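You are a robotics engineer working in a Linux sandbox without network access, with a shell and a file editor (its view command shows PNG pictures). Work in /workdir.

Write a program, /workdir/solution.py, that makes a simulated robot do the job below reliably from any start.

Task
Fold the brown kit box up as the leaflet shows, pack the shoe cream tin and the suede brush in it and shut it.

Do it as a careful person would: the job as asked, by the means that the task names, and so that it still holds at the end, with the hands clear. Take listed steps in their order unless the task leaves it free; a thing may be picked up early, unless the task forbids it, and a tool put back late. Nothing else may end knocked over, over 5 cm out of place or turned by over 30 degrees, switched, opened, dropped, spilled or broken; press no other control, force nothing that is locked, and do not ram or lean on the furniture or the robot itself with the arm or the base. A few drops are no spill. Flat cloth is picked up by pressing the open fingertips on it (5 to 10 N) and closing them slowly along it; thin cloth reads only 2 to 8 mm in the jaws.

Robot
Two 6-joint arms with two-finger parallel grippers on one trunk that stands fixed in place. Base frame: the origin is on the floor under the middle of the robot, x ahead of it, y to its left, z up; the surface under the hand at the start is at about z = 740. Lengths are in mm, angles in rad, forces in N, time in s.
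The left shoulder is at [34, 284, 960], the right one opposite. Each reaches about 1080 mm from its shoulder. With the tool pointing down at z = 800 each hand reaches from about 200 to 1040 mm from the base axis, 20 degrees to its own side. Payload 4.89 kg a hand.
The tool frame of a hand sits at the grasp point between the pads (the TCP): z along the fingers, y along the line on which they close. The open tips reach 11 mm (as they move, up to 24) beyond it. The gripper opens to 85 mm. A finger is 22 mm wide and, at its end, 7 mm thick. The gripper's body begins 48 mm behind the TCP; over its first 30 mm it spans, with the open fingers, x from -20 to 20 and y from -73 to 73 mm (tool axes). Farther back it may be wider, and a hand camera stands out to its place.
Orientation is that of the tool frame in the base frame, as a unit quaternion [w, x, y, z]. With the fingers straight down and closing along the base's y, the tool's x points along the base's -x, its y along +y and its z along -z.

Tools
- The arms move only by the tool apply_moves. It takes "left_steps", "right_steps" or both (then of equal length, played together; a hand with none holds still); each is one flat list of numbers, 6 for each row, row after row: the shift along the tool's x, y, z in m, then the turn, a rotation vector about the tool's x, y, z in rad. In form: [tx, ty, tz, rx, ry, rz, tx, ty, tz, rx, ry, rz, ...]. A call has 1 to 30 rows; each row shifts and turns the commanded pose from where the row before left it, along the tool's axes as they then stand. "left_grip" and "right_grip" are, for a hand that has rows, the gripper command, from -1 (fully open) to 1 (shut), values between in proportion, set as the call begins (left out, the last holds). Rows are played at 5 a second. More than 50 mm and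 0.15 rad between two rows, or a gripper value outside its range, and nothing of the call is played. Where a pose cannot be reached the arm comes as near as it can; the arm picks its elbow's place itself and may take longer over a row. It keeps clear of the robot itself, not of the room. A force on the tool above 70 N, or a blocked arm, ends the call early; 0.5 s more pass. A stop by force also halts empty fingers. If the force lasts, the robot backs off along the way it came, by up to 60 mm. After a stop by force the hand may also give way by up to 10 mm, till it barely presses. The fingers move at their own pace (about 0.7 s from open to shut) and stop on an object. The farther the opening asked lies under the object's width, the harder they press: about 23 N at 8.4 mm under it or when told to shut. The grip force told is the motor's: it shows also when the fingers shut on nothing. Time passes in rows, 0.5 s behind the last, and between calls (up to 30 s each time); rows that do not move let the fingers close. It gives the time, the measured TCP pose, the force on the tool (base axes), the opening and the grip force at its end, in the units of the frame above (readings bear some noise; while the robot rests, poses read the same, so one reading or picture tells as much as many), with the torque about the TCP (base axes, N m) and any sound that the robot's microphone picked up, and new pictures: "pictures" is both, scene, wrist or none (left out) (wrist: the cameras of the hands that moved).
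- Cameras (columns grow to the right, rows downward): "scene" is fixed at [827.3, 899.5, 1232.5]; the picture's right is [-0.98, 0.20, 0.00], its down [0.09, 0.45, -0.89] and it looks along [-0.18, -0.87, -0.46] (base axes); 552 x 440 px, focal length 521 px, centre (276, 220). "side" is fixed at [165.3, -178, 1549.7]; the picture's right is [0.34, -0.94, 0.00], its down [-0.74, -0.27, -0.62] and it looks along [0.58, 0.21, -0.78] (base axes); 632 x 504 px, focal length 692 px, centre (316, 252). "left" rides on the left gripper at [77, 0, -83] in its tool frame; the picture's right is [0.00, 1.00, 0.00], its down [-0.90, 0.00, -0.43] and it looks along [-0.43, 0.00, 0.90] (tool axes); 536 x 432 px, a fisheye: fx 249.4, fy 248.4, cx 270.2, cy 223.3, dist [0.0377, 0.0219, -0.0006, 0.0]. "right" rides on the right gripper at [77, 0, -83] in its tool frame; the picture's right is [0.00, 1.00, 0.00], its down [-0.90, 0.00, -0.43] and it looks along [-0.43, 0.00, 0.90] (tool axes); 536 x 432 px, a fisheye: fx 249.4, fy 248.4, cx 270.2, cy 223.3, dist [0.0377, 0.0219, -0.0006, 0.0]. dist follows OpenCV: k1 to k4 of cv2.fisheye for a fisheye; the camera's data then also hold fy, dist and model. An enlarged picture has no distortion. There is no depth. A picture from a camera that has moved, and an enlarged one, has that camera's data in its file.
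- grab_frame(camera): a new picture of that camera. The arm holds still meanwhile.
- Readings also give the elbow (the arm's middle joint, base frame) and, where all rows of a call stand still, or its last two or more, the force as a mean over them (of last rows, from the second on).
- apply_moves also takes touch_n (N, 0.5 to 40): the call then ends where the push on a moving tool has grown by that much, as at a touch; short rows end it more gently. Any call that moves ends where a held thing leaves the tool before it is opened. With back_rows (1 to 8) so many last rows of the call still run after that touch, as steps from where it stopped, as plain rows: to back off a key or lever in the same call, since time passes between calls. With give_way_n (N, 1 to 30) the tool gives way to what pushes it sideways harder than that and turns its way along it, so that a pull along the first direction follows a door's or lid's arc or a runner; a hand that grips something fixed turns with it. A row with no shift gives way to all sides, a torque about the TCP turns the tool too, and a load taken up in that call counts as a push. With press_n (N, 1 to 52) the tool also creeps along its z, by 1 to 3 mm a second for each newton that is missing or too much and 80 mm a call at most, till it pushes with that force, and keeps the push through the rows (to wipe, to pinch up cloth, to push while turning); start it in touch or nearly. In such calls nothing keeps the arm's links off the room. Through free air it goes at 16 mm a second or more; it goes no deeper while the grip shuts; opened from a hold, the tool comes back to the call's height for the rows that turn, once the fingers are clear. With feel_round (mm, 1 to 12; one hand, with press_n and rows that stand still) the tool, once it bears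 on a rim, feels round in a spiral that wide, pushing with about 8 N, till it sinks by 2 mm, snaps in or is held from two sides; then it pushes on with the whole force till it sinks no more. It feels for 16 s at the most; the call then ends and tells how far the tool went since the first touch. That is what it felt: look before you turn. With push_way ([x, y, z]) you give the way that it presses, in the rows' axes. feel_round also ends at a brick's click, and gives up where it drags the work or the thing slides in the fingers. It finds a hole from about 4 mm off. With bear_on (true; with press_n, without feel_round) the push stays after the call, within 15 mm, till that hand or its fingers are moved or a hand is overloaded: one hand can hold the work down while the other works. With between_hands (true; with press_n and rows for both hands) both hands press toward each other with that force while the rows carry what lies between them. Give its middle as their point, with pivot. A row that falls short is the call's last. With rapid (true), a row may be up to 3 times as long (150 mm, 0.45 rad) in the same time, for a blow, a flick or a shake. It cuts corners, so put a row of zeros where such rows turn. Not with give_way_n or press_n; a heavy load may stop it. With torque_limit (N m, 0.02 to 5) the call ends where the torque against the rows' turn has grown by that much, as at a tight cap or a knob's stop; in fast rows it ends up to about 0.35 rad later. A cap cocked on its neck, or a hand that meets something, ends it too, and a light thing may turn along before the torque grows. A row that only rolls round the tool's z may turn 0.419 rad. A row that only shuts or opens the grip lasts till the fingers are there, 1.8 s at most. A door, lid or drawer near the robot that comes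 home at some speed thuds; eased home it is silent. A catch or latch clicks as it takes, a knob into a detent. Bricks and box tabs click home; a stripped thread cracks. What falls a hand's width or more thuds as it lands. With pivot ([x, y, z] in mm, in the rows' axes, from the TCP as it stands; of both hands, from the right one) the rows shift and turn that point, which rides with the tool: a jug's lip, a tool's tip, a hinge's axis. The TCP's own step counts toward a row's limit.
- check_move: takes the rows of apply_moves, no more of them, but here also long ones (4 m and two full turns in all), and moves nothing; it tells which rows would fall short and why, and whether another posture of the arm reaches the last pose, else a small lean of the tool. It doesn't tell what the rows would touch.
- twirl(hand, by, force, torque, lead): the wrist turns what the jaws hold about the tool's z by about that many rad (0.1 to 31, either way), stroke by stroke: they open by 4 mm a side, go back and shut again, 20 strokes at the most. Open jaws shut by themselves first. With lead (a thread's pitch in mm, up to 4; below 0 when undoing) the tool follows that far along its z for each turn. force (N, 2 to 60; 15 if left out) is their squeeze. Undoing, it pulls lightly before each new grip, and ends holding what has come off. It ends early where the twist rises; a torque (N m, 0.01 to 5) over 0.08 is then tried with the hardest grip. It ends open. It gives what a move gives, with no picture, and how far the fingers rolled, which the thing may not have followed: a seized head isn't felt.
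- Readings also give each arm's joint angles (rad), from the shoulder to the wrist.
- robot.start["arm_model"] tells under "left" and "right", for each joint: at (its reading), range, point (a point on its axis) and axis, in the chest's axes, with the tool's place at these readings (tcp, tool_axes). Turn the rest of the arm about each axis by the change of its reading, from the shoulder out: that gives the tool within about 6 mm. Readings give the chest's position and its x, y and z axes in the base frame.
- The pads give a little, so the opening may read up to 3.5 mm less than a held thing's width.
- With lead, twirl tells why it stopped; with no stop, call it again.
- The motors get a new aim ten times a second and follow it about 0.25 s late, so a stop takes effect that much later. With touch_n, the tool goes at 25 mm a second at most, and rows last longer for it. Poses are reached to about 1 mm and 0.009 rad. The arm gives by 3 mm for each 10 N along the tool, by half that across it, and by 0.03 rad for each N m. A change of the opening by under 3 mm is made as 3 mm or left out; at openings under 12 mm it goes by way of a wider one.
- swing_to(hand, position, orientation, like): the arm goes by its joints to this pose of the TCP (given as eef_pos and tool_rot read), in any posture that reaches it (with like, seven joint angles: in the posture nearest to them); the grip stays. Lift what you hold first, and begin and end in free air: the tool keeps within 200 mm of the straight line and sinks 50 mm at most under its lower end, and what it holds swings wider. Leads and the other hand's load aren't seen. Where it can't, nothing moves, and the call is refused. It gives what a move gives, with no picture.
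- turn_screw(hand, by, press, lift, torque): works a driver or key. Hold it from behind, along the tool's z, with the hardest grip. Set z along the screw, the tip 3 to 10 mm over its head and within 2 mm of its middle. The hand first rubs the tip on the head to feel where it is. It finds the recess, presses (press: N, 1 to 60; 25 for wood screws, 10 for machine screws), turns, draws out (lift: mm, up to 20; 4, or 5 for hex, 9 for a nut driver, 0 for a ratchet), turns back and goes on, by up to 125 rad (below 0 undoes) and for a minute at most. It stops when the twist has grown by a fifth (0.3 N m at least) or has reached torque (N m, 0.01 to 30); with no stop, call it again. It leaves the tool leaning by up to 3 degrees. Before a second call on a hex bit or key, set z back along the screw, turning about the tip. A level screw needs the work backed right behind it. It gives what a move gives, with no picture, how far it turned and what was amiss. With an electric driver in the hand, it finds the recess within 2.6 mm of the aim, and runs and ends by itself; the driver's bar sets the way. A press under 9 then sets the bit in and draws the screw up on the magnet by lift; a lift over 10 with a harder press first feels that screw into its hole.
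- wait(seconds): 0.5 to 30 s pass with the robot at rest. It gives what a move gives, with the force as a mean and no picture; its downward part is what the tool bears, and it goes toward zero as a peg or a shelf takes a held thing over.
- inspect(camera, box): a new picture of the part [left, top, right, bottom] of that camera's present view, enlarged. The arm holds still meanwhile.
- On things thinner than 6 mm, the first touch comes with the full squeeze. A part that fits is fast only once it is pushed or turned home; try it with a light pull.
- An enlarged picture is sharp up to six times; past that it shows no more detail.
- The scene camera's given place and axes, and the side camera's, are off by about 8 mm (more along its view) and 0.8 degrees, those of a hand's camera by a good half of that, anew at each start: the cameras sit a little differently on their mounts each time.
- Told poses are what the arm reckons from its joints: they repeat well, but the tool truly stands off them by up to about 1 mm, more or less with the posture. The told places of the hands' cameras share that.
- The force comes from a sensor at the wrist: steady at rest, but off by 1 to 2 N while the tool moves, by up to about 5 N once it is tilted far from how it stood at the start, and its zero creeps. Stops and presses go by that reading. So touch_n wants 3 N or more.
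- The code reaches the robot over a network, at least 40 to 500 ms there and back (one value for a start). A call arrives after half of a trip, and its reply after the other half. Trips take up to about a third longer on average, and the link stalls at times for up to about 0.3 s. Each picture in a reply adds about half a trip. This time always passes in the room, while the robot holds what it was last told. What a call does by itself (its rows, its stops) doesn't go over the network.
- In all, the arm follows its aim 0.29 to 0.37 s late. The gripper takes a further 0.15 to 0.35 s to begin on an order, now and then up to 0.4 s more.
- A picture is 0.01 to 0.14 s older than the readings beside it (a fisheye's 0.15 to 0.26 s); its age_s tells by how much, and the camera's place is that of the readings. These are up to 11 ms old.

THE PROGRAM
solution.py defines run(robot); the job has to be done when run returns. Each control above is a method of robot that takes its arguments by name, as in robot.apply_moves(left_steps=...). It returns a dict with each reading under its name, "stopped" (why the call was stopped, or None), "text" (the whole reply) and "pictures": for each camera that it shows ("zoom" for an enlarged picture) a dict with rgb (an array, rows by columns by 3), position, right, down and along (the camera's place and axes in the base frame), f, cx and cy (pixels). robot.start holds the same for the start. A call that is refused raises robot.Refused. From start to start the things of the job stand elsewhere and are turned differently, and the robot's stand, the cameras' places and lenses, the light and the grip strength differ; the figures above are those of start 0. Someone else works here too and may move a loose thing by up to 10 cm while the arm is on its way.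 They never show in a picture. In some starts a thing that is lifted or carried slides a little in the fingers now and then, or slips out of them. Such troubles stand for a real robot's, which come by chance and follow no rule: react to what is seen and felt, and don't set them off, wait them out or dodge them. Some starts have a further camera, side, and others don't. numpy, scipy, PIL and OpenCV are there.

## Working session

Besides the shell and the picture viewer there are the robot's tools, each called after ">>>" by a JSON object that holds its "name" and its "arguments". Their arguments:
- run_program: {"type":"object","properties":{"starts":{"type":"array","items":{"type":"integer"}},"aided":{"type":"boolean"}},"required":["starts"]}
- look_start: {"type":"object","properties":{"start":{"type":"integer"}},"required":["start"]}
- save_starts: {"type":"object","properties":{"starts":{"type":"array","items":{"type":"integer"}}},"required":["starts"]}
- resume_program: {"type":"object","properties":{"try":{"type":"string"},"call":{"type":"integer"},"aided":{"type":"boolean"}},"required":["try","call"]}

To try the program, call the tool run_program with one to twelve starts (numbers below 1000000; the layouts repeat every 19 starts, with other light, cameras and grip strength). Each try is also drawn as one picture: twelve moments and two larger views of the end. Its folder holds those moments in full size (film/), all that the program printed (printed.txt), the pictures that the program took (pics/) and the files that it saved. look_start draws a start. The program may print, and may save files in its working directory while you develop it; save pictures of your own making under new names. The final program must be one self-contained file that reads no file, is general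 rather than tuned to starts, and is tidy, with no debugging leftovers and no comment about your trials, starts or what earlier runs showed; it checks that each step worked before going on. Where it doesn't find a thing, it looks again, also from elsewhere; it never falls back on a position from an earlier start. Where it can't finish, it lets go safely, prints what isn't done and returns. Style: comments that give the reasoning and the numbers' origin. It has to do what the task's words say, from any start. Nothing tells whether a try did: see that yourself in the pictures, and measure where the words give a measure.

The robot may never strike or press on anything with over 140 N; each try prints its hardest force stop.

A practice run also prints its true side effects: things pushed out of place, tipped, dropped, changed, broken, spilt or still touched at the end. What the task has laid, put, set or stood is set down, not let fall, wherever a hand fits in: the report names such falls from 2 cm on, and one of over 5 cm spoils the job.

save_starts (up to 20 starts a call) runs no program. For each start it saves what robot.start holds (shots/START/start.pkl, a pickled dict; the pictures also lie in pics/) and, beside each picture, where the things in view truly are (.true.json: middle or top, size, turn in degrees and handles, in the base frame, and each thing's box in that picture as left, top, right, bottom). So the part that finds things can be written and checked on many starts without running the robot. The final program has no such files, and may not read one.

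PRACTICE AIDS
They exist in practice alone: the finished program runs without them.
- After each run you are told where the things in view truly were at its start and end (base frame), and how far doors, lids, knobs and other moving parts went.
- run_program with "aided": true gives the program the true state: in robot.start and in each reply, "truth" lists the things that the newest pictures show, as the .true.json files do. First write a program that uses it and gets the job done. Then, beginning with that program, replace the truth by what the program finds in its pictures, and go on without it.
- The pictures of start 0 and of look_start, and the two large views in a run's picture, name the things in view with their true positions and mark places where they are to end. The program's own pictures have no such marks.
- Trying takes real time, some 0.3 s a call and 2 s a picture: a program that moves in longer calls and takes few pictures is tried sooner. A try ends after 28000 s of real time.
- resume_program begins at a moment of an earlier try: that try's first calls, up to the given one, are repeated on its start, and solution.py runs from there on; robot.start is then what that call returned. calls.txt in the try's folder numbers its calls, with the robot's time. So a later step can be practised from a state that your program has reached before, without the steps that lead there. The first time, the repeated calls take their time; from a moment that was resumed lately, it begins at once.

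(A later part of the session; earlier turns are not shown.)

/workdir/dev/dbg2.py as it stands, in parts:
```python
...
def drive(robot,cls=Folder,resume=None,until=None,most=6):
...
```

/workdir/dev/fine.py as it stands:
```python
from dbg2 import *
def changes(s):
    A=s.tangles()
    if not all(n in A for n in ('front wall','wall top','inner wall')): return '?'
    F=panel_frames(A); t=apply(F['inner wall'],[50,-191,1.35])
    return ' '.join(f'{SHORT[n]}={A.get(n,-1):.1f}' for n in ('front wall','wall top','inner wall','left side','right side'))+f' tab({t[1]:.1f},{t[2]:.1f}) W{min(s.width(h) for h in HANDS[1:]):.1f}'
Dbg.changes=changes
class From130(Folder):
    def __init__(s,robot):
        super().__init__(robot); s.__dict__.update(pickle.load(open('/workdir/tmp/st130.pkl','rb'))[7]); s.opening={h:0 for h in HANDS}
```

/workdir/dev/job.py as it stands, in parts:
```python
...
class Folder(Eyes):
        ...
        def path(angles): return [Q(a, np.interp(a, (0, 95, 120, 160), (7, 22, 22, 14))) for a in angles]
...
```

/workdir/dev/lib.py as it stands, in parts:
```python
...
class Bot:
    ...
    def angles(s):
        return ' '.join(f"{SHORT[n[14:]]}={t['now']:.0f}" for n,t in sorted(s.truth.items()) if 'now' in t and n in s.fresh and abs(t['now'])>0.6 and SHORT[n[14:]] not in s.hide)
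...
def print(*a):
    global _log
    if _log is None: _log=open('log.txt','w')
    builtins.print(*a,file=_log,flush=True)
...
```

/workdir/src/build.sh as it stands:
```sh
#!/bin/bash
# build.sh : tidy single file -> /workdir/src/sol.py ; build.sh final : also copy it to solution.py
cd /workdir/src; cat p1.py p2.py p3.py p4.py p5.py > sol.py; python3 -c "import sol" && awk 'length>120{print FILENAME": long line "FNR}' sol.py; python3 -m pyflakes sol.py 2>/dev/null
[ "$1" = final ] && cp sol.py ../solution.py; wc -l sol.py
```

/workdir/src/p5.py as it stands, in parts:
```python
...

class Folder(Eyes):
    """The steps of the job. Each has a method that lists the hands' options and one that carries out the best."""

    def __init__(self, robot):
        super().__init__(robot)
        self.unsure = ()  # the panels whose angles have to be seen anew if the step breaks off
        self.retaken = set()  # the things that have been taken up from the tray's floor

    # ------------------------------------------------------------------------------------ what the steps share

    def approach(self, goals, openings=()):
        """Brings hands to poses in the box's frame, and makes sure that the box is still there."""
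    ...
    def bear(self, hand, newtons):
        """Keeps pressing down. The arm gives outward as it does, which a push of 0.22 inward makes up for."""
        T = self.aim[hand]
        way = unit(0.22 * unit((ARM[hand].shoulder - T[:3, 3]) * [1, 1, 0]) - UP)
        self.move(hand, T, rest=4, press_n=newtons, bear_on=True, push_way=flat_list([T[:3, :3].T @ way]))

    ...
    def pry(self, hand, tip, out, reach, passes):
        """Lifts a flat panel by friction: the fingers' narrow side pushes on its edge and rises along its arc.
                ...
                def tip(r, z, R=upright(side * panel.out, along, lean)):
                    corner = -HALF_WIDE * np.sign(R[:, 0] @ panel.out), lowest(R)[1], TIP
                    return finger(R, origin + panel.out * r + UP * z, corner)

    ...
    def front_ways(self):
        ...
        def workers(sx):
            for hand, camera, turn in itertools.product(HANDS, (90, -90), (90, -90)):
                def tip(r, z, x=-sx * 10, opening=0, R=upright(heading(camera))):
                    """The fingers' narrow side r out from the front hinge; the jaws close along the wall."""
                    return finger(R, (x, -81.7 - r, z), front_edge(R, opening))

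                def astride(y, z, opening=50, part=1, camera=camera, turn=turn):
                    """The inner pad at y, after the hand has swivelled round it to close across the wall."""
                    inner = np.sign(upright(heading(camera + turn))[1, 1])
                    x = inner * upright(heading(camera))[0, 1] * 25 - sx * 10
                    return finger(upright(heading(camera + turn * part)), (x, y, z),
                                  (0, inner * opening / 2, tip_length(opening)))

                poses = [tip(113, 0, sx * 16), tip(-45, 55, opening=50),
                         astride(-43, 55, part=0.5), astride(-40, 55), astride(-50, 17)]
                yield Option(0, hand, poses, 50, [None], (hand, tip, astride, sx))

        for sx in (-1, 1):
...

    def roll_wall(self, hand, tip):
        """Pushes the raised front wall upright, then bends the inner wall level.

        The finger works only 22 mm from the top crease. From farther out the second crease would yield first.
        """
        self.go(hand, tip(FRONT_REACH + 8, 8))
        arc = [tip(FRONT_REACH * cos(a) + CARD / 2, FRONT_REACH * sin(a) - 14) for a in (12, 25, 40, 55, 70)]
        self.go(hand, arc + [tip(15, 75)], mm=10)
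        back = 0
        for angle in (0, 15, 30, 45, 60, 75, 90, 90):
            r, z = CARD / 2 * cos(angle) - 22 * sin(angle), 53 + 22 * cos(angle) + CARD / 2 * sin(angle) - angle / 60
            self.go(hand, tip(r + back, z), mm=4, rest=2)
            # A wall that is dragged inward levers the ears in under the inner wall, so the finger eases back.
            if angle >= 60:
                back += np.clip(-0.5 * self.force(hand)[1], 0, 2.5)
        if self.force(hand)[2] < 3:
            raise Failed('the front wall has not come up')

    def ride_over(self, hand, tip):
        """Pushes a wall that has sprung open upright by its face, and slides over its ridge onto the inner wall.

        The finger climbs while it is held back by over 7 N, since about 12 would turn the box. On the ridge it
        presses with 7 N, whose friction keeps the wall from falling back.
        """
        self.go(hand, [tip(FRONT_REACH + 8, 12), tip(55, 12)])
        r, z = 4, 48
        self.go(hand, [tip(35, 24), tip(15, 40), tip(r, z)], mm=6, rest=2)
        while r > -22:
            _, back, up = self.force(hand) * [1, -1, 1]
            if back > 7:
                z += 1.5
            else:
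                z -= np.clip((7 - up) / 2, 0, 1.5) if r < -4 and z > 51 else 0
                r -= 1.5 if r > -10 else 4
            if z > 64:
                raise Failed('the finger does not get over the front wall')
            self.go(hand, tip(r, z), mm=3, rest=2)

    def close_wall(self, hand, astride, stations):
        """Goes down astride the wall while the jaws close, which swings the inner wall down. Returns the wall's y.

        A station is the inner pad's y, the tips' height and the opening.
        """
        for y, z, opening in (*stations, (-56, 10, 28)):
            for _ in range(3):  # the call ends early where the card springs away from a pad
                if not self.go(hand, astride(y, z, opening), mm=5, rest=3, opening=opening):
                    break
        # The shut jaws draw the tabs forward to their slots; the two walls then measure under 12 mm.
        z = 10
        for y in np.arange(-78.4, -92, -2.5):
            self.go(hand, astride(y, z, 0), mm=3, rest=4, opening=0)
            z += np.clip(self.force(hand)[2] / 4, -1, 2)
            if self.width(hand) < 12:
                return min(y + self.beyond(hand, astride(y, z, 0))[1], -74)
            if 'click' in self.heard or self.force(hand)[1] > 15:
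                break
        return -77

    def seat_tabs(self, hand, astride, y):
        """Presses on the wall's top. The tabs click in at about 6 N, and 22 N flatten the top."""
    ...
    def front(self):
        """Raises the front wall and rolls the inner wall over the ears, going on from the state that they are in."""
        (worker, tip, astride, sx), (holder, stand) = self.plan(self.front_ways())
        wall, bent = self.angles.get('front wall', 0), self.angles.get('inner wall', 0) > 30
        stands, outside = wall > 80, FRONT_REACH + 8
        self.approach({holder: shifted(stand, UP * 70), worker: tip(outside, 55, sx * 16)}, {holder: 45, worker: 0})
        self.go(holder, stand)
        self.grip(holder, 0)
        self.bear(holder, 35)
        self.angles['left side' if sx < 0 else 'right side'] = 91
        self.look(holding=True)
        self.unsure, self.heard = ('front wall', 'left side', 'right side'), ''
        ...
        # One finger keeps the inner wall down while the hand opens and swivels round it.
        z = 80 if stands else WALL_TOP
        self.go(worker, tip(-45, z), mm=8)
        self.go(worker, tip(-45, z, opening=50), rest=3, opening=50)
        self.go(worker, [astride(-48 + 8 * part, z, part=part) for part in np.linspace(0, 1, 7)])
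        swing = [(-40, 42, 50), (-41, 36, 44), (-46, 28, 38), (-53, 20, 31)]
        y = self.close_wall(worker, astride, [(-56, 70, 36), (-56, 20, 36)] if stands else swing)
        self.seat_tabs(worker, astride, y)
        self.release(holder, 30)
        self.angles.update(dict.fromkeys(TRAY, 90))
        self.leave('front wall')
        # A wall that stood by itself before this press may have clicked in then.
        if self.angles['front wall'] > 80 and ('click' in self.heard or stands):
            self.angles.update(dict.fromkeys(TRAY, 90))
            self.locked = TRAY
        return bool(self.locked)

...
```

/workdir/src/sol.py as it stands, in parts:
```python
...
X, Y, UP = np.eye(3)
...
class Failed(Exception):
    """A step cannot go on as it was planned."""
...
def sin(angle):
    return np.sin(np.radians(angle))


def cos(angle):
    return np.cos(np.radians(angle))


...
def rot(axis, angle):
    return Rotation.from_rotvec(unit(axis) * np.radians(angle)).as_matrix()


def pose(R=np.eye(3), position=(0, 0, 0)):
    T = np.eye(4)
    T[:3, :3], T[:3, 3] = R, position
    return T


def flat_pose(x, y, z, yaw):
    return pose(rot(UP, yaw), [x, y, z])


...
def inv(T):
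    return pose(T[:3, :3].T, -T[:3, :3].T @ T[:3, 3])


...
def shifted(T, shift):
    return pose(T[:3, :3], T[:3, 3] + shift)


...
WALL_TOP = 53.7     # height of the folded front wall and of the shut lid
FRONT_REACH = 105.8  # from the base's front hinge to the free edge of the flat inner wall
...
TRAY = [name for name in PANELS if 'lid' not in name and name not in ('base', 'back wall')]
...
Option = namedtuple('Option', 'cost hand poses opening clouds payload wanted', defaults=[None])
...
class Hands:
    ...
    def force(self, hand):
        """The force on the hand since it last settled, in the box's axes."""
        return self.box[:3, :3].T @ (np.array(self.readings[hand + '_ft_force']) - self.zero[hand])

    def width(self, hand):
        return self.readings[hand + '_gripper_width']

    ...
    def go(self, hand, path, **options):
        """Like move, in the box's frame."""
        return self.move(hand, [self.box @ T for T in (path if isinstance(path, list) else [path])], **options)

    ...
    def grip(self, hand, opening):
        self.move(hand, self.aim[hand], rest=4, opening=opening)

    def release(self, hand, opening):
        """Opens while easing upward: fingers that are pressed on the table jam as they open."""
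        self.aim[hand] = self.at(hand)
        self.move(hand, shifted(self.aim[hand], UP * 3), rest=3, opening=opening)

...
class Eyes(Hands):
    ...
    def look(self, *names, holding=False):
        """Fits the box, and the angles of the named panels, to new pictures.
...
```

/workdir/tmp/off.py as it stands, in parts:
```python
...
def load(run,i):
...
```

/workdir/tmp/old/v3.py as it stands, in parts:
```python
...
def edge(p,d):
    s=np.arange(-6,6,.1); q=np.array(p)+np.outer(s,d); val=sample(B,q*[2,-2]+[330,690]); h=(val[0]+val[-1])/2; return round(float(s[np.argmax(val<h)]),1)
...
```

```bash
cd /workdir && sed -n '/front:14/,$p' runs/070_start130/log.txt | grep -v "pry\|feel" | cut -c1-150; head -5 runs/065_start130/printed.txt
```

```text
 [6] front:1463 L(96.4,12.3,8.7) F(-0.1,0.3,0.0) w45 FW=0.0 WT=-0.0 IW=-0.0 LS=79.7 RS=79.2 tab(-191.0,1.4) W0.0 d(-0.5,-0.7,0.4)
 [7] front:1464 L(96.5,12.2,8.9) F(-0.0,0.1,0.3) w3 FW=0.0 WT=-0.0 IW=-0.0 LS=79.6 RS=89.8 tab(-191.0,1.4) W0.0 d(-0.1,-0.0,-0.0)
 [8] bear:1182 L(95.9,12.7,5.6) F(2.0,-2.8,32.0) w3 FW=0.0 WT=-0.0 IW=-0.0 LS=79.5 RS=90.9 tab(-191.0,1.4) W0.0 d(-0.5,-0.2,-0.0)
 [11] LOOK b [0.88] (0.2,0.2,-0.3) d(-0.7,-0.4,0.3) 
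  ![13] stopped in row 6 (right hand): the force on the tool changed by as much as was asked; the commanded  
 [25] roll_wall:1392 R(-10.2,-206.2,8.7) F(0.4,-0.2,0.1)  FW=20.9 WT=1.2 IW=1.2 LS=79.5 RS=90.7 tab(-182.9,42.5) W0.0 d(-0.8,2.2,-0.1)
 [26] roll_wall:1394 R(-9.5,-108.2,75.2) F(-0.1,-1.5,0.3)  FW=75.0 WT=6.3 IW=5.4 LS=79.5 RS=90.7 tab(-98.9,108.8) W0.0 d(-0.8,2.2,-0.1)
 [27] roll_wall:1398 R(-9.7,-94.4,76.0) F(0.3,-1.9,0.6)  FW=84.8 WT=5.4 IW=4.3 LS=79.5 RS=90.7 tab(-82.2,110.3) W0.0 d(-0.9,2.4,-0.1)
 [28] roll_wall:1398 R(-9.7,-88.9,75.6) F(0.2,-1.5,1.6)  FW=89.3 WT=5.2 IW=4.1 LS=79.5 RS=90.7 tab(-74.1,110.0) W0.0 d(-1.1,2.7,-0.2)
 [29] roll_wall:1398 R(-9.6,-83.9,74.1) F(-0.9,-5.1,3.0)  FW=90.9 WT=10.1 IW=6.6 LS=79.4 RS=90.6 tab(-64.0,108.1) W0.0 d(-1.1,2.7,-0.2)
 [30] roll_wall:1398 R(-9.7,-78.7,72.2) F(-1.3,-5.7,7.1)  FW=91.3 WT=20.3 IW=10.6 LS=79.4 RS=90.6 tab(-50.6,102.2) W0.0 d(-1.1,2.7,-0.2)
 [31] roll_wall:1398 R(-9.8,-74.1,69.3) F(1.0,-3.4,8.7)  FW=91.3 WT=33.7 IW=10.6 LS=79.4 RS=90.6 tab(-39.8,93.9) W0.0 d(-1.1,2.7,-0.2)
 [32] roll_wall:1398 R(-9.6,-72.3,65.8) F(-1.2,-1.2,12.0)  FW=91.2 WT=43.5 IW=11.1 LS=79.6 RS=90.6 tab(-33.2,86.1) W0.0 d(-1.1,2.7,-0.2)
 [33] roll_wall:1398 R(-9.6,-70.3,60.0) F(0.2,1.9,11.6)  FW=90.0 WT=58.5 IW=17.5 LS=82.9 RS=90.7 tab(-25.9,68.3) W0.0 d(-1.1,2.7,-0.2)
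 [34] roll_wall:1398 R(-9.6,-70.6,59.3) F(0.2,1.5,10.4)  FW=89.3 WT=62.1 IW=16.9 LS=83.6 RS=90.6 tab(-25.9,66.0) W0.0 d(-1.1,2.7,-0.2)
 [35] front:1480 R(-9.0,-47.8,56.3) F(0.4,-2.2,3.7)  FW=90.8 WT=72.2 IW=15.7 LS=86.1 RS=90.6 tab(-23.0,55.4) W0.0 d(-1.1,2.7,-0.2)
 [36] front:1481 R(-9.6,-46.9,52.7) F(-0.1,0.7,3.2) w50 FW=88.5 WT=76.8 IW=14.3 LS=86.6 RS=90.6 tab(-25.0,54.4) W50.0 d(-1.1,2.7,-0.2)
 [37] front:1482 R(15.7,-65.1,52.2) F(0.7,-0.4,2.7) w50 FW=90.5 WT=76.9 IW=12.4 LS=87.0 RS=90.6 tab(-23.1,54.0) W50.4 d(-1.1,2.7,-0.2)
 [38] close_wall:1432 R(15.4,-65.1,41.0) F(1.5,-0.4,4.2) w51 FW=90.5 WT=90.0 IW=14.7 LS=90.2 RS=90.6 tab(-24.8,38.7) W50.8 d(-1.1,2.7,-0.2)
 [39] close_wall:1432 R(15.8,-63.2,36.4) F(0.4,-0.2,4.6) w44 FW=90.4 WT=97.7 IW=15.8 LS=90.5 RS=90.6 tab(-27.5,30.5) W44.3 d(-1.1,2.7,-0.2)
 [40] close_wall:1432 R(15.3,-64.6,29.8) F(0.7,0.9,6.2) w39 FW=90.5 WT=98.6 IW=28.3 LS=90.5 RS=90.6 tab(-33.7,19.9) W38.9 d(-1.1,2.7,-0.2)
 [41] close_wall:1432 R(15.4,-67.4,22.8) F(0.6,2.7,5.2) w32 FW=90.5 WT=98.6 IW=45.8 LS=90.5 RS=90.6 tab(-45.0,9.0) W31.7 d(-1.1,2.7,-0.2)
 [42] close_wall:1432 R(14.7,-69.3,12.8) F(0.3,2.7,3.6) w29 FW=90.5 WT=98.3 IW=58.2 LS=90.5 RS=90.6 tab(-54.5,3.7) W29.2 d(-1.1,2.7,-0.2)
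 [43] close_wall:1437 R(15.5,-74.2,13.6) F(2.1,11.9,3.3) w18 FW=88.8 WT=78.1 IW=90.6 LS=89.9 RS=90.6 tab(-65.1,3.4) W17.6 d(-0.9,-0.1,0.4)
 [44] close_wall:1437 R(15.9,-78.7,13.9) F(2.1,9.1,3.7) w10 FW=89.9 WT=70.9 IW=109.2 LS=89.6 RS=90.5 tab(-75.6,2.8) W9.7 d(-0.9,-1.0,0.7)
 [45] seat_tabs:1447 R(15.3,-79.1,14.3) F(0.3,0.6,-0.4) w24 FW=89.6 WT=78.8 IW=100.3 LS=88.8 RS=90.5 tab(-74.4,2.0) W24.5 d(-0.9,-1.0,0.7)
 [46] seat_tabs:1448 R(15.5,-78.9,71.0) F(0.0,0.2,-0.5) w24 FW=89.5 WT=79.5 IW=99.5 LS=88.7 RS=90.5 tab(-74.3,1.9) W24.5 d(-1.0,-0.8,0.5)
 [47] seat_tabs:1449 R(15.6,-77.1,64.8) F(0.1,0.2,0.1)  FW=89.5 WT=79.8 IW=99.3 LS=88.7 RS=90.5 tab(-74.4,1.9) W0.0 d(-1.1,-0.7,0.6)
  ![48]  heard: click, click
 [48] seat_tabs:1452 R(14.9,-76.5,54.7) F(0.3,-0.2,1.6)  FW=89.5 WT=80.4 IW=98.7 LS=88.7 RS=90.5 tab(-74.4,1.8) W0.0 d(-1.1,-0.7,0.6)
 [49] seat_tabs:1452 R(14.9,-76.4,54.3) F(-1.5,0.0,10.6)  FW=89.5 WT=80.4 IW=98.7 LS=88.7 RS=90.5 tab(-74.4,1.8) W0.0 d(-1.1,-0.7,0.6)
 [50] seat_tabs:1452 R(15.1,-75.8,53.5) F(-2.5,-1.0,17.6)  FW=90.1 WT=85.4 IW=93.8 LS=89.0 RS=90.5 tab(-74.4,1.2) W0.0 d(-1.2,-0.5,0.5)
 [51] seat_tabs:1452 R(15.1,-75.3,53.1) F(-2.6,-1.0,23.5)  FW=90.5 WT=89.4 IW=89.8 LS=89.2 RS=90.5 tab(-74.4,0.7) W0.0 d(-1.2,-0.5,0.5)
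 [52] seat_tabs:1455 R(15.1,-76.6,75.2) F(0.1,0.2,-0.6)  FW=89.4 WT=89.7 IW=89.5 LS=89.2 RS=90.5 tab(-74.4,0.8) W0.0 d(-1.2,-0.3,0.6)
 [53] release:784 L(94.9,11.9,1.8) F(2.1,-3.9,19.2) w34 FW=89.4 WT=89.7 IW=89.5 LS=89.2 RS=90.5 tab(-74.4,0.8) W0.0 d(-3.3,0.1,0.7)
 [57] LOOK b [0.97, 0.98, 0.91] (-2.6,0.2,0.4) d(-1.0,-0.2,0.3) FW=91/89 WT=53/90 IW=50/90
END 57 t=471 BW=-0 FW=89 IW=90 LBE=86 LFE=90 LS=89 LID=-0 RBE=86 RFE=90 RW=0 RS=90 WT=90
front wall up and rolled over: not yet
front wall up and rolled over: not yet
front wall up and rolled over: the right hand was stopped in row 4 (right hand): the force on the tool passed its limit at 70 N (the readings are from after the stop); the commanded pose is now the measured one
front wall up and rolled over: not yet
front wall up and rolled over: not yet
```

```bash
cd /workdir && cat > solution.py <<'EOF'
import sys; sys.path.insert(0,'/workdir/dev')
from fine import *
class T(Folder):
    def __init__(s,robot):
        super().__init__(robot); s.__dict__.update(pickle.load(open('/workdir/tmp/st130.pkl','rb'))[7]); s.opening={h:s.width(h) for h in HANDS}
        s.box=s.box@flat_pose(-2.8,1.6,0,-0.3); s.angles.update(dict.fromkeys(TRAY,90)); s.angles.update({'front wall':51,'wall top':52,'inner wall':50}); s.unsure=('front wall','left side','right side')
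    once=False
    def front(s):
        if not s.once: s.once=True; raise Failed('resumed')
        return super().front()
def run(robot): drive(robot,T,resume=('../tmp/empty',7),until=7,most=1)
EOF
python3 -c "
import pickle;print(pickle.load(open('/workdir/tmp/empty/states2.pkl','rb')))"; cat src/p4.py
```

```text
{7: {}}
# -------------------------------------------------------------------------------------------------------- looking

class Eyes(Hands):
    """Finds the box, the leaflet and the things, and keeps track of them."""

    def __init__(self, robot):
        super().__init__(robot)
        self.cameras = {name: Camera(name) for name in (*HANDS, 'scene')}
        self.locked = ()  # the panels that the tabs hold square

    def grab(self, camera):
        return View(self.cameras[camera], self.call('grab_frame', camera=camera)['pictures'][camera])

    def overhead(self, hand, point, roll, height):
        """A pose with this angle of the last joint, from which the hand's camera looks at the point."""
        T = pose(upright(X), [*point[:2], self.table + height])
        for _ in range(4):
            T = T @ pose(rot(UP, roll - ARM[hand].solve(T).roll))
            T[:2, 3] = point[:2] + T[:2, 0] * height / 4  # the camera is tilted back toward the fingers
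            T = ARM[hand].within_reach(T, 30)
        return T

    def tour(self, point, rolls, height=330):
        """Pictures of a point from above, by each hand in turn. Where a pose has no room, the hand turns less."""
        views, cloud = [], None if self.box is None else self.cloud()
        for hand in HANDS:
            parked = ARM[OTHER[hand]].balls(self.home(OTHER[hand]), 85)
            for roll in rolls:
                for part in (1, 0.7, 0.4):
                    T = self.overhead(hand, point, roll * part, height)
                    balls, margins = self.room(hand, T, 85, cloud)
                    if min(*margins, gap(balls, parked)) > 10:
                        self.travel({hand: T}, {hand: 85})
                        views.append(self.grab(hand))
                        break
            self.travel({hand: self.home(hand)})
        return views

    def find_box(self):
        """Finds the flat blank, and returns the hands' views of it and the scene camera's.

        Its outline, seen from all round, also tells how each camera sits on its mount.
        """
        views = [self.grab(camera) for camera in self.cameras]
        for elsewhere in ((600, 0), (750, 250), (600, -250), None):
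            score, box = find_blank(views, self.table)
            if score > 0.6:
                views = self.tour(apply(box, [0, 40, 0]), (-110, 0, 110)) + [self.grab('scene')]
                found = fit(views, box, {}, calibrate=True)
                if found.agree > 0.85:
                    self.box, self.table = found.box, found.box[2, 3]
                    return views[:-1], views[-1]
                for camera in self.cameras.values():
                    camera.mount = np.zeros(6)
            if elsewhere:
                views = self.tour(np.array(elsewhere), (0,)) + [self.grab('scene')]
        raise Failed('the flat box is not to be seen')

    def survey(self):
        self.rise_to(330)
        self.travel({hand: self.home(hand) for hand in HANDS})
        close, scene = self.find_box()
        views = close + [scene]
        # Later pictures may show little but card, so the colour casts are kept from these.
        for camera in {view.camera for view in views}:
            camera.grey = np.median([view.grey for view in views if view.camera is camera])
        self.table_edges = find_table_edges(close, self.box)
        score, leaflet = find_leaflet(views, self.box)
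        if score < 0.15:
            raise Failed('the leaflet is not to be seen')
        self.leaflet = leaflet
        for name in THINGS:
            if not self.find(name, close, self.box[:3, 3], 550):
                self.spot(name)
        self.feel_table()
        box = flat_pose(*self.box[:2, 3], self.table, yaw_of(self.box))
        self.box = fit(views, box, {}, calibrate=True, reaches=(6, 4, 3)).box
        return True

    def feel_table(self):
        """Pictures tell the table's height to some mm only, and the card's edge is under 3 mm high."""
        hand, stand = self.plan([[self.presses([(0, 0)], [self.cloud()], leans=[0])]])
        self.travel({hand: self.box @ shifted(stand, UP * 18)}, {hand: 0})
        if not self.go(hand, shifted(stand, -UP * 15), mm=2, touch_n=4):
            raise Failed('the table is not where it was seen')
        self.table = self.at(hand)[2, 3] - TIP - CARD
        self.move(hand, shifted(self.at(hand), UP * 100), rest=2)

    def find(self, name, views, centre, half):
        """Seeks a thing on the table round a point and, once there is a tray, in that; first where it should be."""
        others = {other: T for other, T in self.things.items() if other != name}
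        hidden = rims(self.box, self.angles) + [leaflet_rim(self.leaflet)]
        hidden += [thing_rim(other, T, 3) for other, T in others.items()]
        found = [find_on_table(views, name, [*centre[:2], self.table], half, hidden)]
        above = [view for view in views if unit((view.told - self.box)[:3, 3])[2] > cos(30)]  # else walls hide it
        if self.locked and above:
            inside = best_of(find_in_tray(view, name, self.box, others) for view in above)
            found.insert(0 if over_tray(self.box, centre) else 1, inside)
        for score, T in found:
            if score > 0.6:
                self.things[name] = T
                return True
        return False

    def lose_sight(self, name):
        self.last_seen[name] = self.things.pop(name)[:3, 3]

    def spot(self, name, views=()):
        """Finds a thing anew: in these views, else from above its last place, above the tray, and farther round."""
        if name in self.things:
            self.lose_sight(name)
        centre = self.last_seen.get(name, self.box[:3, 3])
        if views and self.find(name, views, centre, 170):
            return
        for point, height, half in ((centre, 330, 170), (self.box[:3, 3], 200, 170), (centre, 400, 500)):
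            if self.find(name, self.tour(point, (-50, 50), height), centre, half):
                return
        raise Failed(f'the {name} is not to be seen')

    def match(self, views, names, root, guess, moved):
        """Fits one idea of the box's state. A fit that leaves its place open by over 1.5 mm scores nothing."""
        angles = {**self.angles, **guess}
        box = search_box(views, self.box, angles, root) if moved else self.box
        free = {name: 15 if name in names else 3 for name in PANELS
                if name in names or angles.get(name, 0) > 0 and name not in self.locked}
        if names:
            box = fit(views, box, angles, root=root, reaches=(16, 10, 6)).box
        for name in names:
            angles[name] = search_angle(views, box, angles, root, name)
        found = fit(views, box, angles, free, root)
        return found.agree * (found.spread < 1.5), found.box, found.angles, root

    def look(self, *names, holding=False):
        """Fits the box, and the angles of the named panels, to new pictures.

        If these do not tell, free hands look again from elsewhere. Returns whether they have left their places.
        """
        # With its back wall half up, the box may rest on its base or on its lid.
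        rocking = 15 < self.angles.get('back wall', 0) < 70 and not holding
        roots = ('base', 'lid') if rocking else (self.root,)
        # The front wall may be rolled over, half rolled or straight.
        guesses = [{'wall top': a, 'inner wall': a} for a in (90, 50, 0)] if 'front wall' in names else [{}]
        for roll in (None,) if holding else (None, -30, 40):
            views = [self.grab(hand) for hand in HANDS] if roll is None else self.tour(self.box[:3, 3], (roll,))
            views.append(self.grab('scene'))
            for moved in (False, True):
                score, *found = best_of(self.match(views, names, root, guess, moved)
                                        for root in roots for guess in guesses)
                if score > 0.6:
                    self.box, self.angles, self.root = found
                    return roll is not None
        raise Failed('the box is not to be seen')
```

>>> {"name": "resume_program", "arguments": {"try": "067_start130", "call": 201, "aided": true}}

```text
start 130: the program ran to its end; ended at 595 s after 67 calls; force stops 0; side effects: none; picture: runs/071_start130/film.png
truly, at the start (base frame, mm): brown kit box middle [681.0, 167.0, 741.0], turned -51.0 degrees; shoe cream tin middle [439.0, 59.0, 750.0], turned -159.0 degrees; brown kit box inside top [682.0, 168.0, 743.0], turned -51.0 degrees; suede brush middle [524.0, -5.0, 752.0], turned -64.0 degrees; brown kit box right front ear middle [673.0, 5.0, 741.0], turned to -0.0 degrees (shut 90.0, open 0.0); brown kit box inner wall middle [552.0, 65.0, 741.0], turned to -0.0 degrees (shut 90.0, open 0.0); brown kit box wall top middle [574.0, 83.0, 741.0], turned to -0.0 degrees (shut 90.0, open 0.0); brown kit box left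 back ear middle [688.0, 329.0, 741.0], turned to 0.0 degrees (shut 90.0, open 0.0); brown kit box front wall middle [597.0, 101.0, 741.0], turned to -0.0 degrees (shut 90.0, open 0.0); brown kit box left lid wing middle [777.0, 387.0, 741.0], turned to 0.0 degrees (shut 90.0, open 0.0); brown kit box left side middle [604.0, 263.0, 741.0], turned to 0.0 degrees (shut 90.0, open 0.0); brown kit box back wall middle [764.0, 234.0, 741.0], turned to -0.0 degrees (shut 90.0, open 0.0); brown kit box lid middle [844.0, 298.0, 741.0], turned to 0.0 degrees (shut 90.0, open 0.0); brown kit box right side middle [757.0, 72.0, 741.0], turned to 0.0 degrees (shut 90.0, open 0.0); brown kit box left front ear middle [520.0, 196.0, 741.0], turned to -0.0 degrees (shut 90.0, open 0.0); brown kit box lid flap middle [921.0, 359.0, 741.0], turned to 0.0 degrees (shut 90.0, open 0.0)
truly, at the end (base frame, mm): brown kit box middle [631.0, 212.0, 742.0], turned -24.0 degrees; shoe cream tin middle [439.0, 59.0, 750.0], turned -159.0 degrees; brown kit box inside top [632.0, 213.0, 743.0], turned -24.0 degrees; suede brush middle [459.0, -23.0, 752.0], turned -68.0 degrees; brown kit box right side middle [724.0, 170.0, 767.0], turned to 79.1 degrees (shut 90.0, open 0.0); brown kit box right back ear middle [731.0, 255.0, 772.0], turned to 86.1 degrees (shut 90.0, open 0.0); brown kit box right front ear middle [665.0, 110.0, 772.0], turned to 88.4 degrees (shut 90.0, open 0.0); brown kit box inner wall middle [584.0, 107.0, 789.0], turned to 9.7 degrees (shut 90.0, open 0.0); brown kit box back wall middle [675.0, 310.0, 742.0], turned to -0.0 degrees (shut 90.0, open 0.0); brown kit box wall top middle [579.0, 95.0, 764.0], turned to 87.1 degrees (shut 90.0, open 0.0); brown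 kit box front wall middle [588.0, 115.0, 751.0], turned to 21.7 degrees (shut 90.0, open 0.0); brown kit box left back ear middle [596.0, 315.0, 772.0], turned to 86.4 degrees (shut 90.0, open 0.0); brown kit box left front ear middle [533.0, 169.0, 772.0], turned to 89.2 degrees (shut 90.0, open 0.0); brown kit box left side middle [538.0, 253.0, 767.0], turned to 78.8 degrees (shut 90.0, open 0.0); brown kit box right lid wing middle [819.0, 360.0, 742.0], turned to 0.3 degrees (shut 90.0, open 0.0); brown kit box lid middle [716.0, 403.0, 741.0], turned to 0.0 degrees (shut 90.0, open 0.0)
truly, parts that move: brown kit box right front ear turns from 90 (shut) to 0 (open) degrees: -0 at the start, -0 to 111.3 on the way, 88.4 at the end; brown kit box inner wall turns from 90 (shut) to 0 (open) degrees: -0 at the start, -21.9 to 110.1 on the way, 9.7 at the end; brown kit box wall top turns from 90 (shut) to 0 (open) degrees: -0 at the start, -0 to 148.5 on the way, 87.1 at the end; brown kit box left back ear turns from 90 (shut) to 0 (open) degrees: 0 at the start, 0 to 86.6 on the way, 86.4 at the end; brown kit box front wall turns from 90 (shut) to 0 (open) degrees: -0 at the start, -0.2 to 91.3 on the way, 21.7 at the end; brown kit box left lid wing turns from 90 (shut) to 0 (open) degrees: 0 at the start, 0 to 0 on the way, 0 at the end; brown kit box left side turns from 90 (shut) to 0 (open) degrees: 0 at the start, 0 to 92.1 on the way, 78.8 at the end; brown kit box back wall turns from 90 (shut) to 0 (open) degrees: -0 at the start, -0 to 0.9 on the way, -0 at the end
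not ok 7 front wall up and rolled over
```

```bash
cd /workdir && cat runs/071_start130/log.txt | cut -c1-160 | head -75
```

```text
== 7 front wall up and rolled over @0 t=473 cpu=1
 RETRY front wall up and rolled over: resumed
 [4] LOOK b [0.94, 0.97, 0.82] (0.0,-0.3,0.1) d(-0.9,-0.6,0.3) LS=82/82 RS=83/83 FW=51/51 IW=50/60
 plan 12 [('r', ''), ('l', 26)]
 [9] LOOK b [0.98] (0.1,0.0,0.0) d(-1.0,-0.7,0.2) IW=49/60
 [10] front:1463 L(96.4,13.2,8.8) F(-0.1,-0.4,0.1) w45 FW=50.9 WT=53.0 IW=60.3 LS=82.1 RS=82.9 tab(-62.5,61.4) W0.0 d(-1.0,-0.7,0.2)
 [11] front:1464 L(96.3,13.1,8.9) F(0.1,-0.2,0.0) w3 FW=50.8 WT=53.0 IW=60.3 LS=82.1 RS=89.9 tab(-62.6,61.4) W0.0 d(-0.3,-0.8,0.2)
 [12] bear:1182 L(96.1,13.3,5.4) F(1.2,-2.9,31.4) w3 FW=50.8 WT=53.0 IW=60.3 LS=82.1 RS=91.2 tab(-62.6,61.4) W0.0 d(-0.2,-0.7,0.1)
 [15] LOOK b [0.87] (1.5,0.5,0.1) d(-1.7,-1.3,-0.0) IW=47/60
 [16] ride_over:1411 R(-10.5,-149.0,11.9) F(-0.3,-0.6,0.1)  FW=50.8 WT=53.0 IW=60.3 LS=82.1 RS=91.2 tab(-62.6,61.4) W0.0 d(-1.7,-1.1,0.0)
 [17] ride_over:1413 R(-10.1,-97.8,47.5) F(-0.2,-2.2,-1.4)  FW=86.2 WT=44.9 IW=54.0 LS=83.2 RS=91.2 tab(-29.2,52.6) W0.0 d(-1.9,-0.7,-0.1)
 [18] ride_over:1423 R(-9.9,-95.8,48.2) F(-1.0,-2.8,-1.4)  FW=88.1 WT=44.6 IW=53.9 LS=83.9 RS=91.3 tab(-27.6,51.2) W0.0 d(-1.9,-0.7,-0.1)
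 [19] ride_over:1423 R(-9.8,-95.0,48.1) F(-0.8,-2.6,-1.2)  FW=89.1 WT=44.5 IW=53.8 LS=84.2 RS=91.3 tab(-26.7,50.5) W0.0 d(-1.8,-0.6,-0.2)
 [20] ride_over:1423 R(-10.0,-93.7,47.9) F(-0.8,-3.1,-1.0)  FW=90.5 WT=44.2 IW=53.8 LS=84.7 RS=91.1 tab(-25.5,49.4) W0.0 d(-1.9,-0.4,-0.3)
 [21] ride_over:1423 R(-10.2,-92.8,47.8) F(-0.3,-6.7,-0.2)  FW=90.6 WT=44.2 IW=53.7 LS=84.8 RS=91.0 tab(-25.4,49.4) W0.0 d(-1.9,0.0,-0.3)
 [22] ride_over:1423 R(-10.7,-92.4,47.8) F(-2.0,-7.9,-0.2)  FW=90.7 WT=44.2 IW=53.7 LS=84.8 RS=91.0 tab(-25.3,49.3) W0.0 d(-1.8,0.7,-0.5)
 [23] ride_over:1423 R(-10.6,-91.9,48.1) F(-1.5,-7.1,-1.5)  FW=90.8 WT=44.2 IW=53.7 LS=84.8 RS=91.0 tab(-25.2,49.2) W0.0 d(-2.0,0.9,-0.6)
 [24] ride_over:1423 R(-10.4,-91.7,49.2) F(-0.9,-6.7,-2.8)  FW=90.8 WT=44.2 IW=53.7 LS=84.8 RS=91.1 tab(-25.2,49.2) W0.0 d(-2.1,1.1,-0.7)
 [25] ride_over:1423 R(-11.2,-90.6,49.2) F(-1.6,-7.3,-2.2)  FW=91.0 WT=44.2 IW=53.7 LS=84.9 RS=91.2 tab(-25.0,49.0) W0.0 d(-2.5,2.1,-1.0)
 [26] ride_over:1423 R(-10.8,-90.1,50.9) F(-0.2,-6.6,-3.1)  FW=91.0 WT=44.2 IW=53.7 LS=84.9 RS=91.8 tab(-25.0,49.0) W0.0 d(-2.4,2.3,-1.1)
 [27] ride_over:1423 R(-11.1,-89.7,50.3) F(-2.5,-8.1,-0.5)  FW=91.3 WT=44.2 IW=53.7 LS=85.0 RS=91.8 tab(-24.8,48.7) W0.0 d(-2.4,2.8,-1.3)
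 [28] ride_over:1423 R(-10.6,-89.4,51.0) F(-1.2,-7.5,-2.6)  FW=91.3 WT=44.2 IW=53.7 LS=85.0 RS=91.9 tab(-24.8,48.7) W0.0 d(-2.5,3.0,-1.4)
 [29] ride_over:1423 R(-10.7,-89.2,52.1) F(-0.7,-7.4,-3.5)  FW=91.2 WT=44.2 IW=53.7 LS=82.8 RS=92.0 tab(-24.9,48.8) W0.0 d(-2.7,3.4,-1.4)
 [30] ride_over:1423 R(-10.5,-88.7,53.3) F(-0.9,-7.2,-0.1)  FW=91.2 WT=44.2 IW=53.7 LS=82.8 RS=92.0 tab(-24.9,48.8) W0.0 d(-2.6,3.4,-1.5)
 [31] ride_over:1423 R(-10.3,-88.8,54.4) F(-0.9,-7.0,0.1)  FW=91.2 WT=44.2 IW=53.7 LS=82.8 RS=92.0 tab(-24.9,48.8) W0.0 d(-2.4,3.5,-1.6)
 [32] ride_over:1423 R(-11.0,-87.9,53.8) F(-1.5,-9.8,0.0)  FW=91.3 WT=44.2 IW=53.7 LS=82.8 RS=92.0 tab(-24.8,48.7) W0.0 d(-2.8,4.2,-1.7)
 [33] ride_over:1423 R(-11.1,-87.7,54.0) F(-1.2,-7.6,0.1)  FW=91.2 WT=44.2 IW=53.7 LS=82.8 RS=92.0 tab(-24.9,48.8) W0.0 d(-2.6,4.3,-1.7)
 [34] ride_over:1423 R(-10.6,-85.2,59.0) F(-1.0,-0.3,0.7)  FW=62.4 WT=49.8 IW=55.5 LS=80.6 RS=90.6 tab(-52.3,63.7) W0.0 d(-2.9,4.4,-1.8)
 [35] ride_over:1423 R(-10.4,-83.3,58.9) F(-1.5,-1.2,4.5)  FW=64.1 WT=50.0 IW=55.5 LS=80.8 RS=90.6 tab(-50.4,62.6) W0.0 d(-2.8,4.2,-1.7)
 [36] ride_over:1423 R(-10.2,-81.7,58.5) F(-1.5,-1.1,4.1)  FW=66.1 WT=50.1 IW=55.5 LS=81.1 RS=90.6 tab(-48.3,61.4) W0.0 d(-2.8,4.2,-1.7)
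 [37] ride_over:1423 R(-10.1,-77.5,58.0) F(-1.4,-0.6,5.3)  FW=69.9 WT=50.4 IW=55.5 LS=82.1 RS=90.6 tab(-44.3,58.7) W0.0 d(-2.8,4.2,-1.7)
 [38] ride_over:1423 R(-10.2,-74.4,56.6) F(-0.9,-2.3,5.2)  FW=72.5 WT=52.2 IW=55.9 LS=84.5 RS=90.6 tab(-41.6,54.9) W0.0 d(-2.8,4.2,-1.7)
 [39] ride_over:1423 R(-9.6,-70.1,56.6) F(-1.1,-2.9,7.4)  FW=76.7 WT=54.9 IW=52.7 LS=86.2 RS=90.6 tab(-37.5,52.0) W0.0 d(-2.8,4.2,-1.7)
 [40] front:1480 R(-10.2,-48.0,54.3) F(0.4,-1.5,1.5)  FW=72.4 WT=57.0 IW=54.6 LS=87.9 RS=90.6 tab(-41.4,51.5) W0.0 d(-2.8,4.2,-1.7)
 [41] front:1481 R(-10.2,-47.9,50.8) F(-0.4,-0.4,0.4) w50 FW=59.7 WT=57.4 IW=61.8 LS=89.7 RS=90.6 tab(-52.7,52.3) W50.4 d(-2.8,4.2,-1.7)
 [42] front:1482 R(15.2,-65.4,51.4) F(-0.3,0.1,-0.5) w50 FW=44.3 WT=54.0 IW=61.3 LS=83.5 RS=90.7 tab(-68.8,61.5) W50.4 d(-2.7,3.8,-1.4)
 [43] close_wall:1432 R(14.8,-65.4,44.4) F(-1.2,-2.3,12.1) w52 FW=41.1 WT=60.9 IW=62.9 LS=90.5 RS=90.7 tab(-68.8,54.8) W51.8 d(-2.6,3.4,-1.5)
 [44] close_wall:1432 R(15.3,-66.4,44.3) F(-2.9,-12.2,21.4) w48 FW=40.7 WT=69.3 IW=54.4 LS=90.6 RS=90.7 tab(-68.3,54.7) W48.2 d(-2.7,3.8,-1.4)
 [45] close_wall:1432 R(14.9,-68.5,44.1) F(-3.8,-13.5,35.6) w44 FW=39.3 WT=80.9 IW=42.1 LS=90.6 RS=90.8 tab(-68.6,55.1) W43.6 d(-2.9,4.2,-1.5)
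 [46] close_wall:1432 R(15.0,-71.9,43.4) F(-6.0,-16.4,49.0) w38 FW=36.9 WT=95.2 IW=26.9 LS=90.7 RS=91.0 tab(-69.8,55.4) W38.2 d(-2.7,4.2,-1.5)
 [47] close_wall:1432 R(15.2,-77.4,34.9) F(-8.1,-28.5,53.4) w39 FW=24.2 WT=135.0 IW=-12.2 LS=91.7 RS=91.5 tab(-78.7,52.8) W38.9 d(-2.6,4.3,-1.6)
 [48] close_wall:1437 R(15.0,-86.2,36.4) F(-9.2,-33.3,55.4) w21 FW=24.0 WT=142.7 IW=-20.8 LS=91.8 RS=91.7 tab(-79.1,52.6) W20.9 d(-2.2,4.7,-1.4)
 [49] close_wall:1437 R(15.2,-86.2,36.3) F(-7.2,-23.1,50.0) w21 FW=23.8 WT=143.8 IW=-21.9 LS=91.9 RS=91.8 tab(-79.2,52.5) W21.2 d(-2.4,5.2,-1.4)
 [50] close_wall:1437 R(15.2,-88.0,33.7) F(-1.8,-24.6,30.2) w21 FW=19.1 WT=144.9 IW=-19.8 LS=92.1 RS=91.8 tab(-81.6,50.1) W20.9 d(-2.4,5.2,-1.4)
 [51] close_wall:1437 R(15.0,-89.1,19.1) F(0.0,-8.3,6.7) w19 FW=-0.1 WT=148.5 IW=-0.3 LS=79.8 RS=91.0 tab(-83.2,32.0) W19.4 d(-2.5,5.4,-1.5)
 [52] close_wall:1437 R(15.2,-89.8,21.3) F(-1.1,-4.3,7.3) w18 FW=-0.1 WT=144.3 IW=1.3 LS=79.8 RS=91.0 tab(-84.7,34.4) W18.0 d(-2.5,5.4,-1.5)
 [53] close_wall:1437 R(15.3,-90.9,23.6) F(-1.1,-1.0,8.4) w17 FW=-0.2 WT=138.5 IW=4.2 LS=79.8 RS=91.0 tab(-86.8,37.0) W16.6 d(-2.5,5.4,-1.5)
 [54] seat_tabs:1447 R(15.0,-77.5,14.7) F(-0.8,-3.0,3.4) w25 FW=4.2 WT=136.7 IW=30.1 LS=79.7 RS=90.9 tab(-76.4,17.3) W25.2 d(-2.4,5.2,-1.4)
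 [55] seat_tabs:1448 R(15.1,-77.4,70.2) F(-0.2,-0.1,-0.3) w24 FW=21.8 WT=87.2 IW=9.7 LS=78.8 RS=90.9 tab(-102.1,71.9) W24.5 d(-2.4,5.2,-1.4)
 [56] seat_tabs:1449 R(15.1,-75.5,64.7) F(-0.4,-0.1,0.1)  FW=21.8 WT=87.1 IW=9.7 LS=78.8 RS=90.9 tab(-102.2,71.9) W0.0 d(-2.3,5.0,-1.3)
 [57] seat_tabs:1452 R(15.4,-75.0,54.1) F(0.4,0.2,0.4)  FW=21.8 WT=87.1 IW=9.7 LS=78.8 RS=90.9 tab(-102.2,71.9) W0.0 d(-2.2,4.8,-1.3)
 [58] seat_tabs:1452 R(14.9,-74.4,49.0) F(0.3,0.0,0.2)  FW=21.8 WT=87.1 IW=9.7 LS=78.8 RS=90.9 tab(-102.2,71.9) W0.0 d(-2.2,4.8,-1.3)
 [59] seat_tabs:1452 R(14.8,-75.2,43.6) F(0.4,-0.0,0.2)  FW=21.7 WT=87.1 IW=9.7 LS=78.8 RS=90.9 tab(-102.3,71.9) W0.0 d(-2.4,4.8,-1.2)
 [60] seat_tabs:1452 R(14.6,-74.5,41.1) F(0.7,0.2,-0.1)  FW=21.7 WT=87.1 IW=9.7 LS=78.8 RS=90.9 tab(-102.3,71.9) W0.0 d(-2.5,4.7,-1.2)
 [61] seat_tabs:1452 R(14.8,-74.0,37.9) F(0.4,0.2,-0.2)  FW=21.7 WT=87.1 IW=9.7 LS=78.8 RS=90.9 tab(-102.3,71.9) W0.0 d(-2.5,4.5,-1.3)
 [62] seat_tabs:1455 R(15.3,-74.7,74.2) F(0.2,0.1,-0.5)  FW=21.7 WT=87.1 IW=9.7 LS=78.8 RS=90.9 tab(-102.3,71.9) W0.0 d(-2.5,4.5,-1.3)
 [63] release:784 L(93.6,13.8,1.1) F(2.7,0.8,20.5) w35 FW=21.7 WT=87.1 IW=9.7 LS=78.8 RS=79.2 tab(-102.3,71.9) W0.0 d(-4.6,4.5,-1.2)
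 [67] LOOK b [0.93, 0.79, 0.84] (-4.5,5.0,-1.6) d(-0.9,-0.6,0.2) FW=24/22 IW=89/10
 RETRY front wall up and rolled over: not yet
Traceback (most recent call last):
  File "/workdir/dev/dbg2.py", line 71, in drive
    try: ok=s.attempt(*job)
            ~~~~~~~~~^^^^^^
  File "/workdir/src/sol.py", line 1849, in attempt
    print(f'{steps[0].label}: not yet')
    ~~~~~^^^^^^^^^^^^^^^^^^^^^^^^^^^^^^
  File "/workdir/dev/dbg2.py", line 57, in say
    if s.retries>most: raise SystemError('too many retries')
                       ^^^^^^^^^^^^^^^^^^^^^^^^^^^^^^^^^^^^^
SystemError: too many retries

NOT OK front wall up and rolled over
END 67 t=594 BW=-0 FW=22 IW=10 LBE=86 LFE=89 LS=79 LID=0 RBE=86 RFE=88 RW=0 RS=79 WT=87
```

```bash
cd /workdir
python3 - <<'EOF'
import re
p='/workdir/src/p5.py'; s=open(p).read()
a=s.index('    def ride_over('); b=s.index('    def close_wall(')
s=s[:a]+'''    def wall_arc(self, astride):
        """The outer pad's way from 8 degrees outside the front wall to the upright, 8 mm below the wall's top."""
        return [leaning(astride, -86 - 53 * cos(angle), max(6, 51 * sin(angle) - 8), 70)
                for angle in np.linspace(self.angles['front wall'] - 8, 90, 5)]

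    def retake_wall(self, hand, astride):
        """Comes down astride a wall that has been rolled before, and pushes it upright with the outer pad.

        The jaws close by small steps, since they go at their own pace and not in time with the hand.
        """
        self.go(hand, self.wall_arc(astride), mm=8)
        for opening in (61, 52, 44):
            self.go(hand, leaning(astride, -86, 43, opening), rest=3, opening=opening)
        self.go(hand, [leaning(astride, -85, 43, 44, lean) for lean in (14, 7, 0)], mm=5)

'''+s[b:]
s=s.replace('''class Folder(Eyes):
''','''def leaning(astride, y, z, opening, lean=20):
    """Astride the front wall with the outer pad at y. The lean lifts the inner pad over the inner wall's edge."""
    corner = pose(position=(0, y, z))
    return corner @ pose(rot(X, lean)) @ inv(corner) @ astride(y + opening, z, opening)


class Folder(Eyes):
''')
s=s.replace('''        self.retaken = set()  # the things''','''        self.rolled = False  # whether both creases of the front wall's top have been bent
        self.retaken = set()  # the things''')
s=s.replace('''                poses = [tip(113, 0, sx * 16), tip(-45, 55, opening=50),
                         astride(-43, 55, part=0.5), astride(-40, 55), astride(-50, 17)]
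                yield Option(0, hand, poses, 50, [None], (hand, tip, astride, sx))
''','''                if self.rolled:
                    poses, opening = self.wall_arc(astride)[::4], 70
                else:
                    poses, opening = [tip(113, 0, sx * 16), tip(-45, 55, opening=50), astride(-43, 55, part=0.5)], 50
                poses += [astride(-40, 55), astride(-50, 17)]
                yield Option(0, hand, poses, opening, [None], (hand, tip, astride, sx))
''')
s=s.replace('''    def roll_wall(self, hand, tip):
        """Pushes the raised front wall upright, then bends the inner wall level.
''','''    def roll_wall(self, hand, tip, astride):
        """Pushes the raised front wall upright, bends the inner wall level, and gets astride both.
''')
s=s.replace('''            raise Failed('the front wall has not come up')
''','''            raise Failed('the front wall has not come up')
        # One finger keeps the inner wall down while the hand opens and swivels round it.
        self.go(hand, tip(-45, WALL_TOP), mm=8)
        self.go(hand, tip(-45, WALL_TOP, opening=50), rest=3, opening=50)
        self.go(hand, [astride(-48 + 8 * part, WALL_TOP, part=part) for part in np.linspace(0, 1, 7)])
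        self.go(hand, astride(-40, 42), mm=5, rest=3)
''')
s=s.replace('''    def close_wall(self, hand, astride, stations):
        """Goes down astride the wall while the jaws close, which swings the inner wall down. Returns the wall's y.

        A station is the inner pad's y, the tips' height and the opening.
        """
        for y, z, opening in (*stations, (-56, 10, 28)):
            for _ in range(3):  # the call ends early where the card springs away from a pad
                if not self.go(hand, astride(y, z, opening), mm=5, rest=3, opening=opening):
                    break
''','''    def close_wall(self, hand, astride):
        """Goes down astride the wall while the jaws close, which swings the inner wall down. Returns the wall's y."""
        for y, z, opening in ((-41, 36, 44), (-46, 28, 38), (-53, 20, 31), (-56, 10, 28)):
            for _ in range(3):  # the call ends early where the card springs away from a pad
                if not self.go(hand, astride(y, z, opening), mm=5, rest=3, opening=opening):
                    break
            if self.force(hand)[2] > 18:  # the creases alone take under 8 N
                raise Failed('the inner wall does not go down')
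        self.rolled = True
''')
a=s.index("        wall, bent = self.angles.get('front wall', 0)"); b=s.index("        self.release(holder, 30)\n        self.angles.update(dict.fromkeys(TRAY, 90))")
s=s[:a]+'''        wall = self.angles.get('front wall', 0)
        ready = shifted(self.wall_arc(astride)[0], UP * 70) if self.rolled else tip(FRONT_REACH + 8, 55, sx * 16)
        self.approach({holder: shifted(stand, UP * 70), worker: ready}, {holder: 45, worker: 70 * self.rolled})
        self.go(holder, stand)
        self.grip(holder, 0)
        self.bear(holder, 35)
        self.angles['left side' if sx < 0 else 'right side'] = 90
        self.look(holding=True)
        self.unsure, self.heard = ('front wall', 'left side', 'right side'), ''
        if self.rolled:
            self.retake_wall(worker, astride)
        else:
            if wall < 15:  # three panels in a row buckle and slip at 25 degrees, so a first pass only loosens them
                passes = (12, (2, 10, 16, 21), 3), (9, (2, 10, 20, 30, 40, 50, 55), 3)
                self.pry(worker, lambda r, z: tip(r, z, sx * 16), -Y, FRONT_REACH, passes)
            self.roll_wall(worker, tip, astride)
        self.seat_tabs(worker, astride, self.close_wall(worker, astride))
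'''+s[b:]
s=s.replace("('click' in self.heard or stands):","('click' in self.heard or wall > 80):")
open(p,'w').write(s)
EOF
src/build.sh; sed -i "s/s.unsure=('front wall','left side','right side')/s.unsure=('front wall','left side','right side'); s.rolled=True/" solution.py; cp solution.py tmp/stubB.py; sed -n '/    def front(self)/,/return bool/p' src/p5.py
```

```text
1868 sol.py
    def front(self):
        """Raises the front wall and rolls the inner wall over the ears, going on from the state that they are in."""
        (worker, tip, astride, sx), (holder, stand) = self.plan(self.front_ways())
        wall = self.angles.get('front wall', 0)
        ready = shifted(self.wall_arc(astride)[0], UP * 70) if self.rolled else tip(FRONT_REACH + 8, 55, sx * 16)
        self.approach({holder: shifted(stand, UP * 70), worker: ready}, {holder: 45, worker: 70 * self.rolled})
        self.go(holder, stand)
        self.grip(holder, 0)
        self.bear(holder, 35)
        self.angles['left side' if sx < 0 else 'right side'] = 90
        self.look(holding=True)
        self.unsure, self.heard = ('front wall', 'left side', 'right side'), ''
        if self.rolled:
            self.retake_wall(worker, astride)
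        else:
            if wall < 15:  # three panels in a row buckle and slip at 25 degrees, so a first pass only loosens them
                passes = (12, (2, 10, 16, 21), 3), (9, (2, 10, 20, 30, 40, 50, 55), 3)
                self.pry(worker, lambda r, z: tip(r, z, sx * 16), -Y, FRONT_REACH, passes)
            self.roll_wall(worker, tip, astride)
        self.seat_tabs(worker, astride, self.close_wall(worker, astride))
        self.release(holder, 30)
        self.angles.update(dict.fromkeys(TRAY, 90))
        self.leave('front wall')
        # A wall that stood by itself before this press may have clicked in then.
        if self.angles['front wall'] > 80 and ('click' in self.heard or wall > 80):
            self.angles.update(dict.fromkeys(TRAY, 90))
            self.locked = TRAY
        return bool(self.locked)
```

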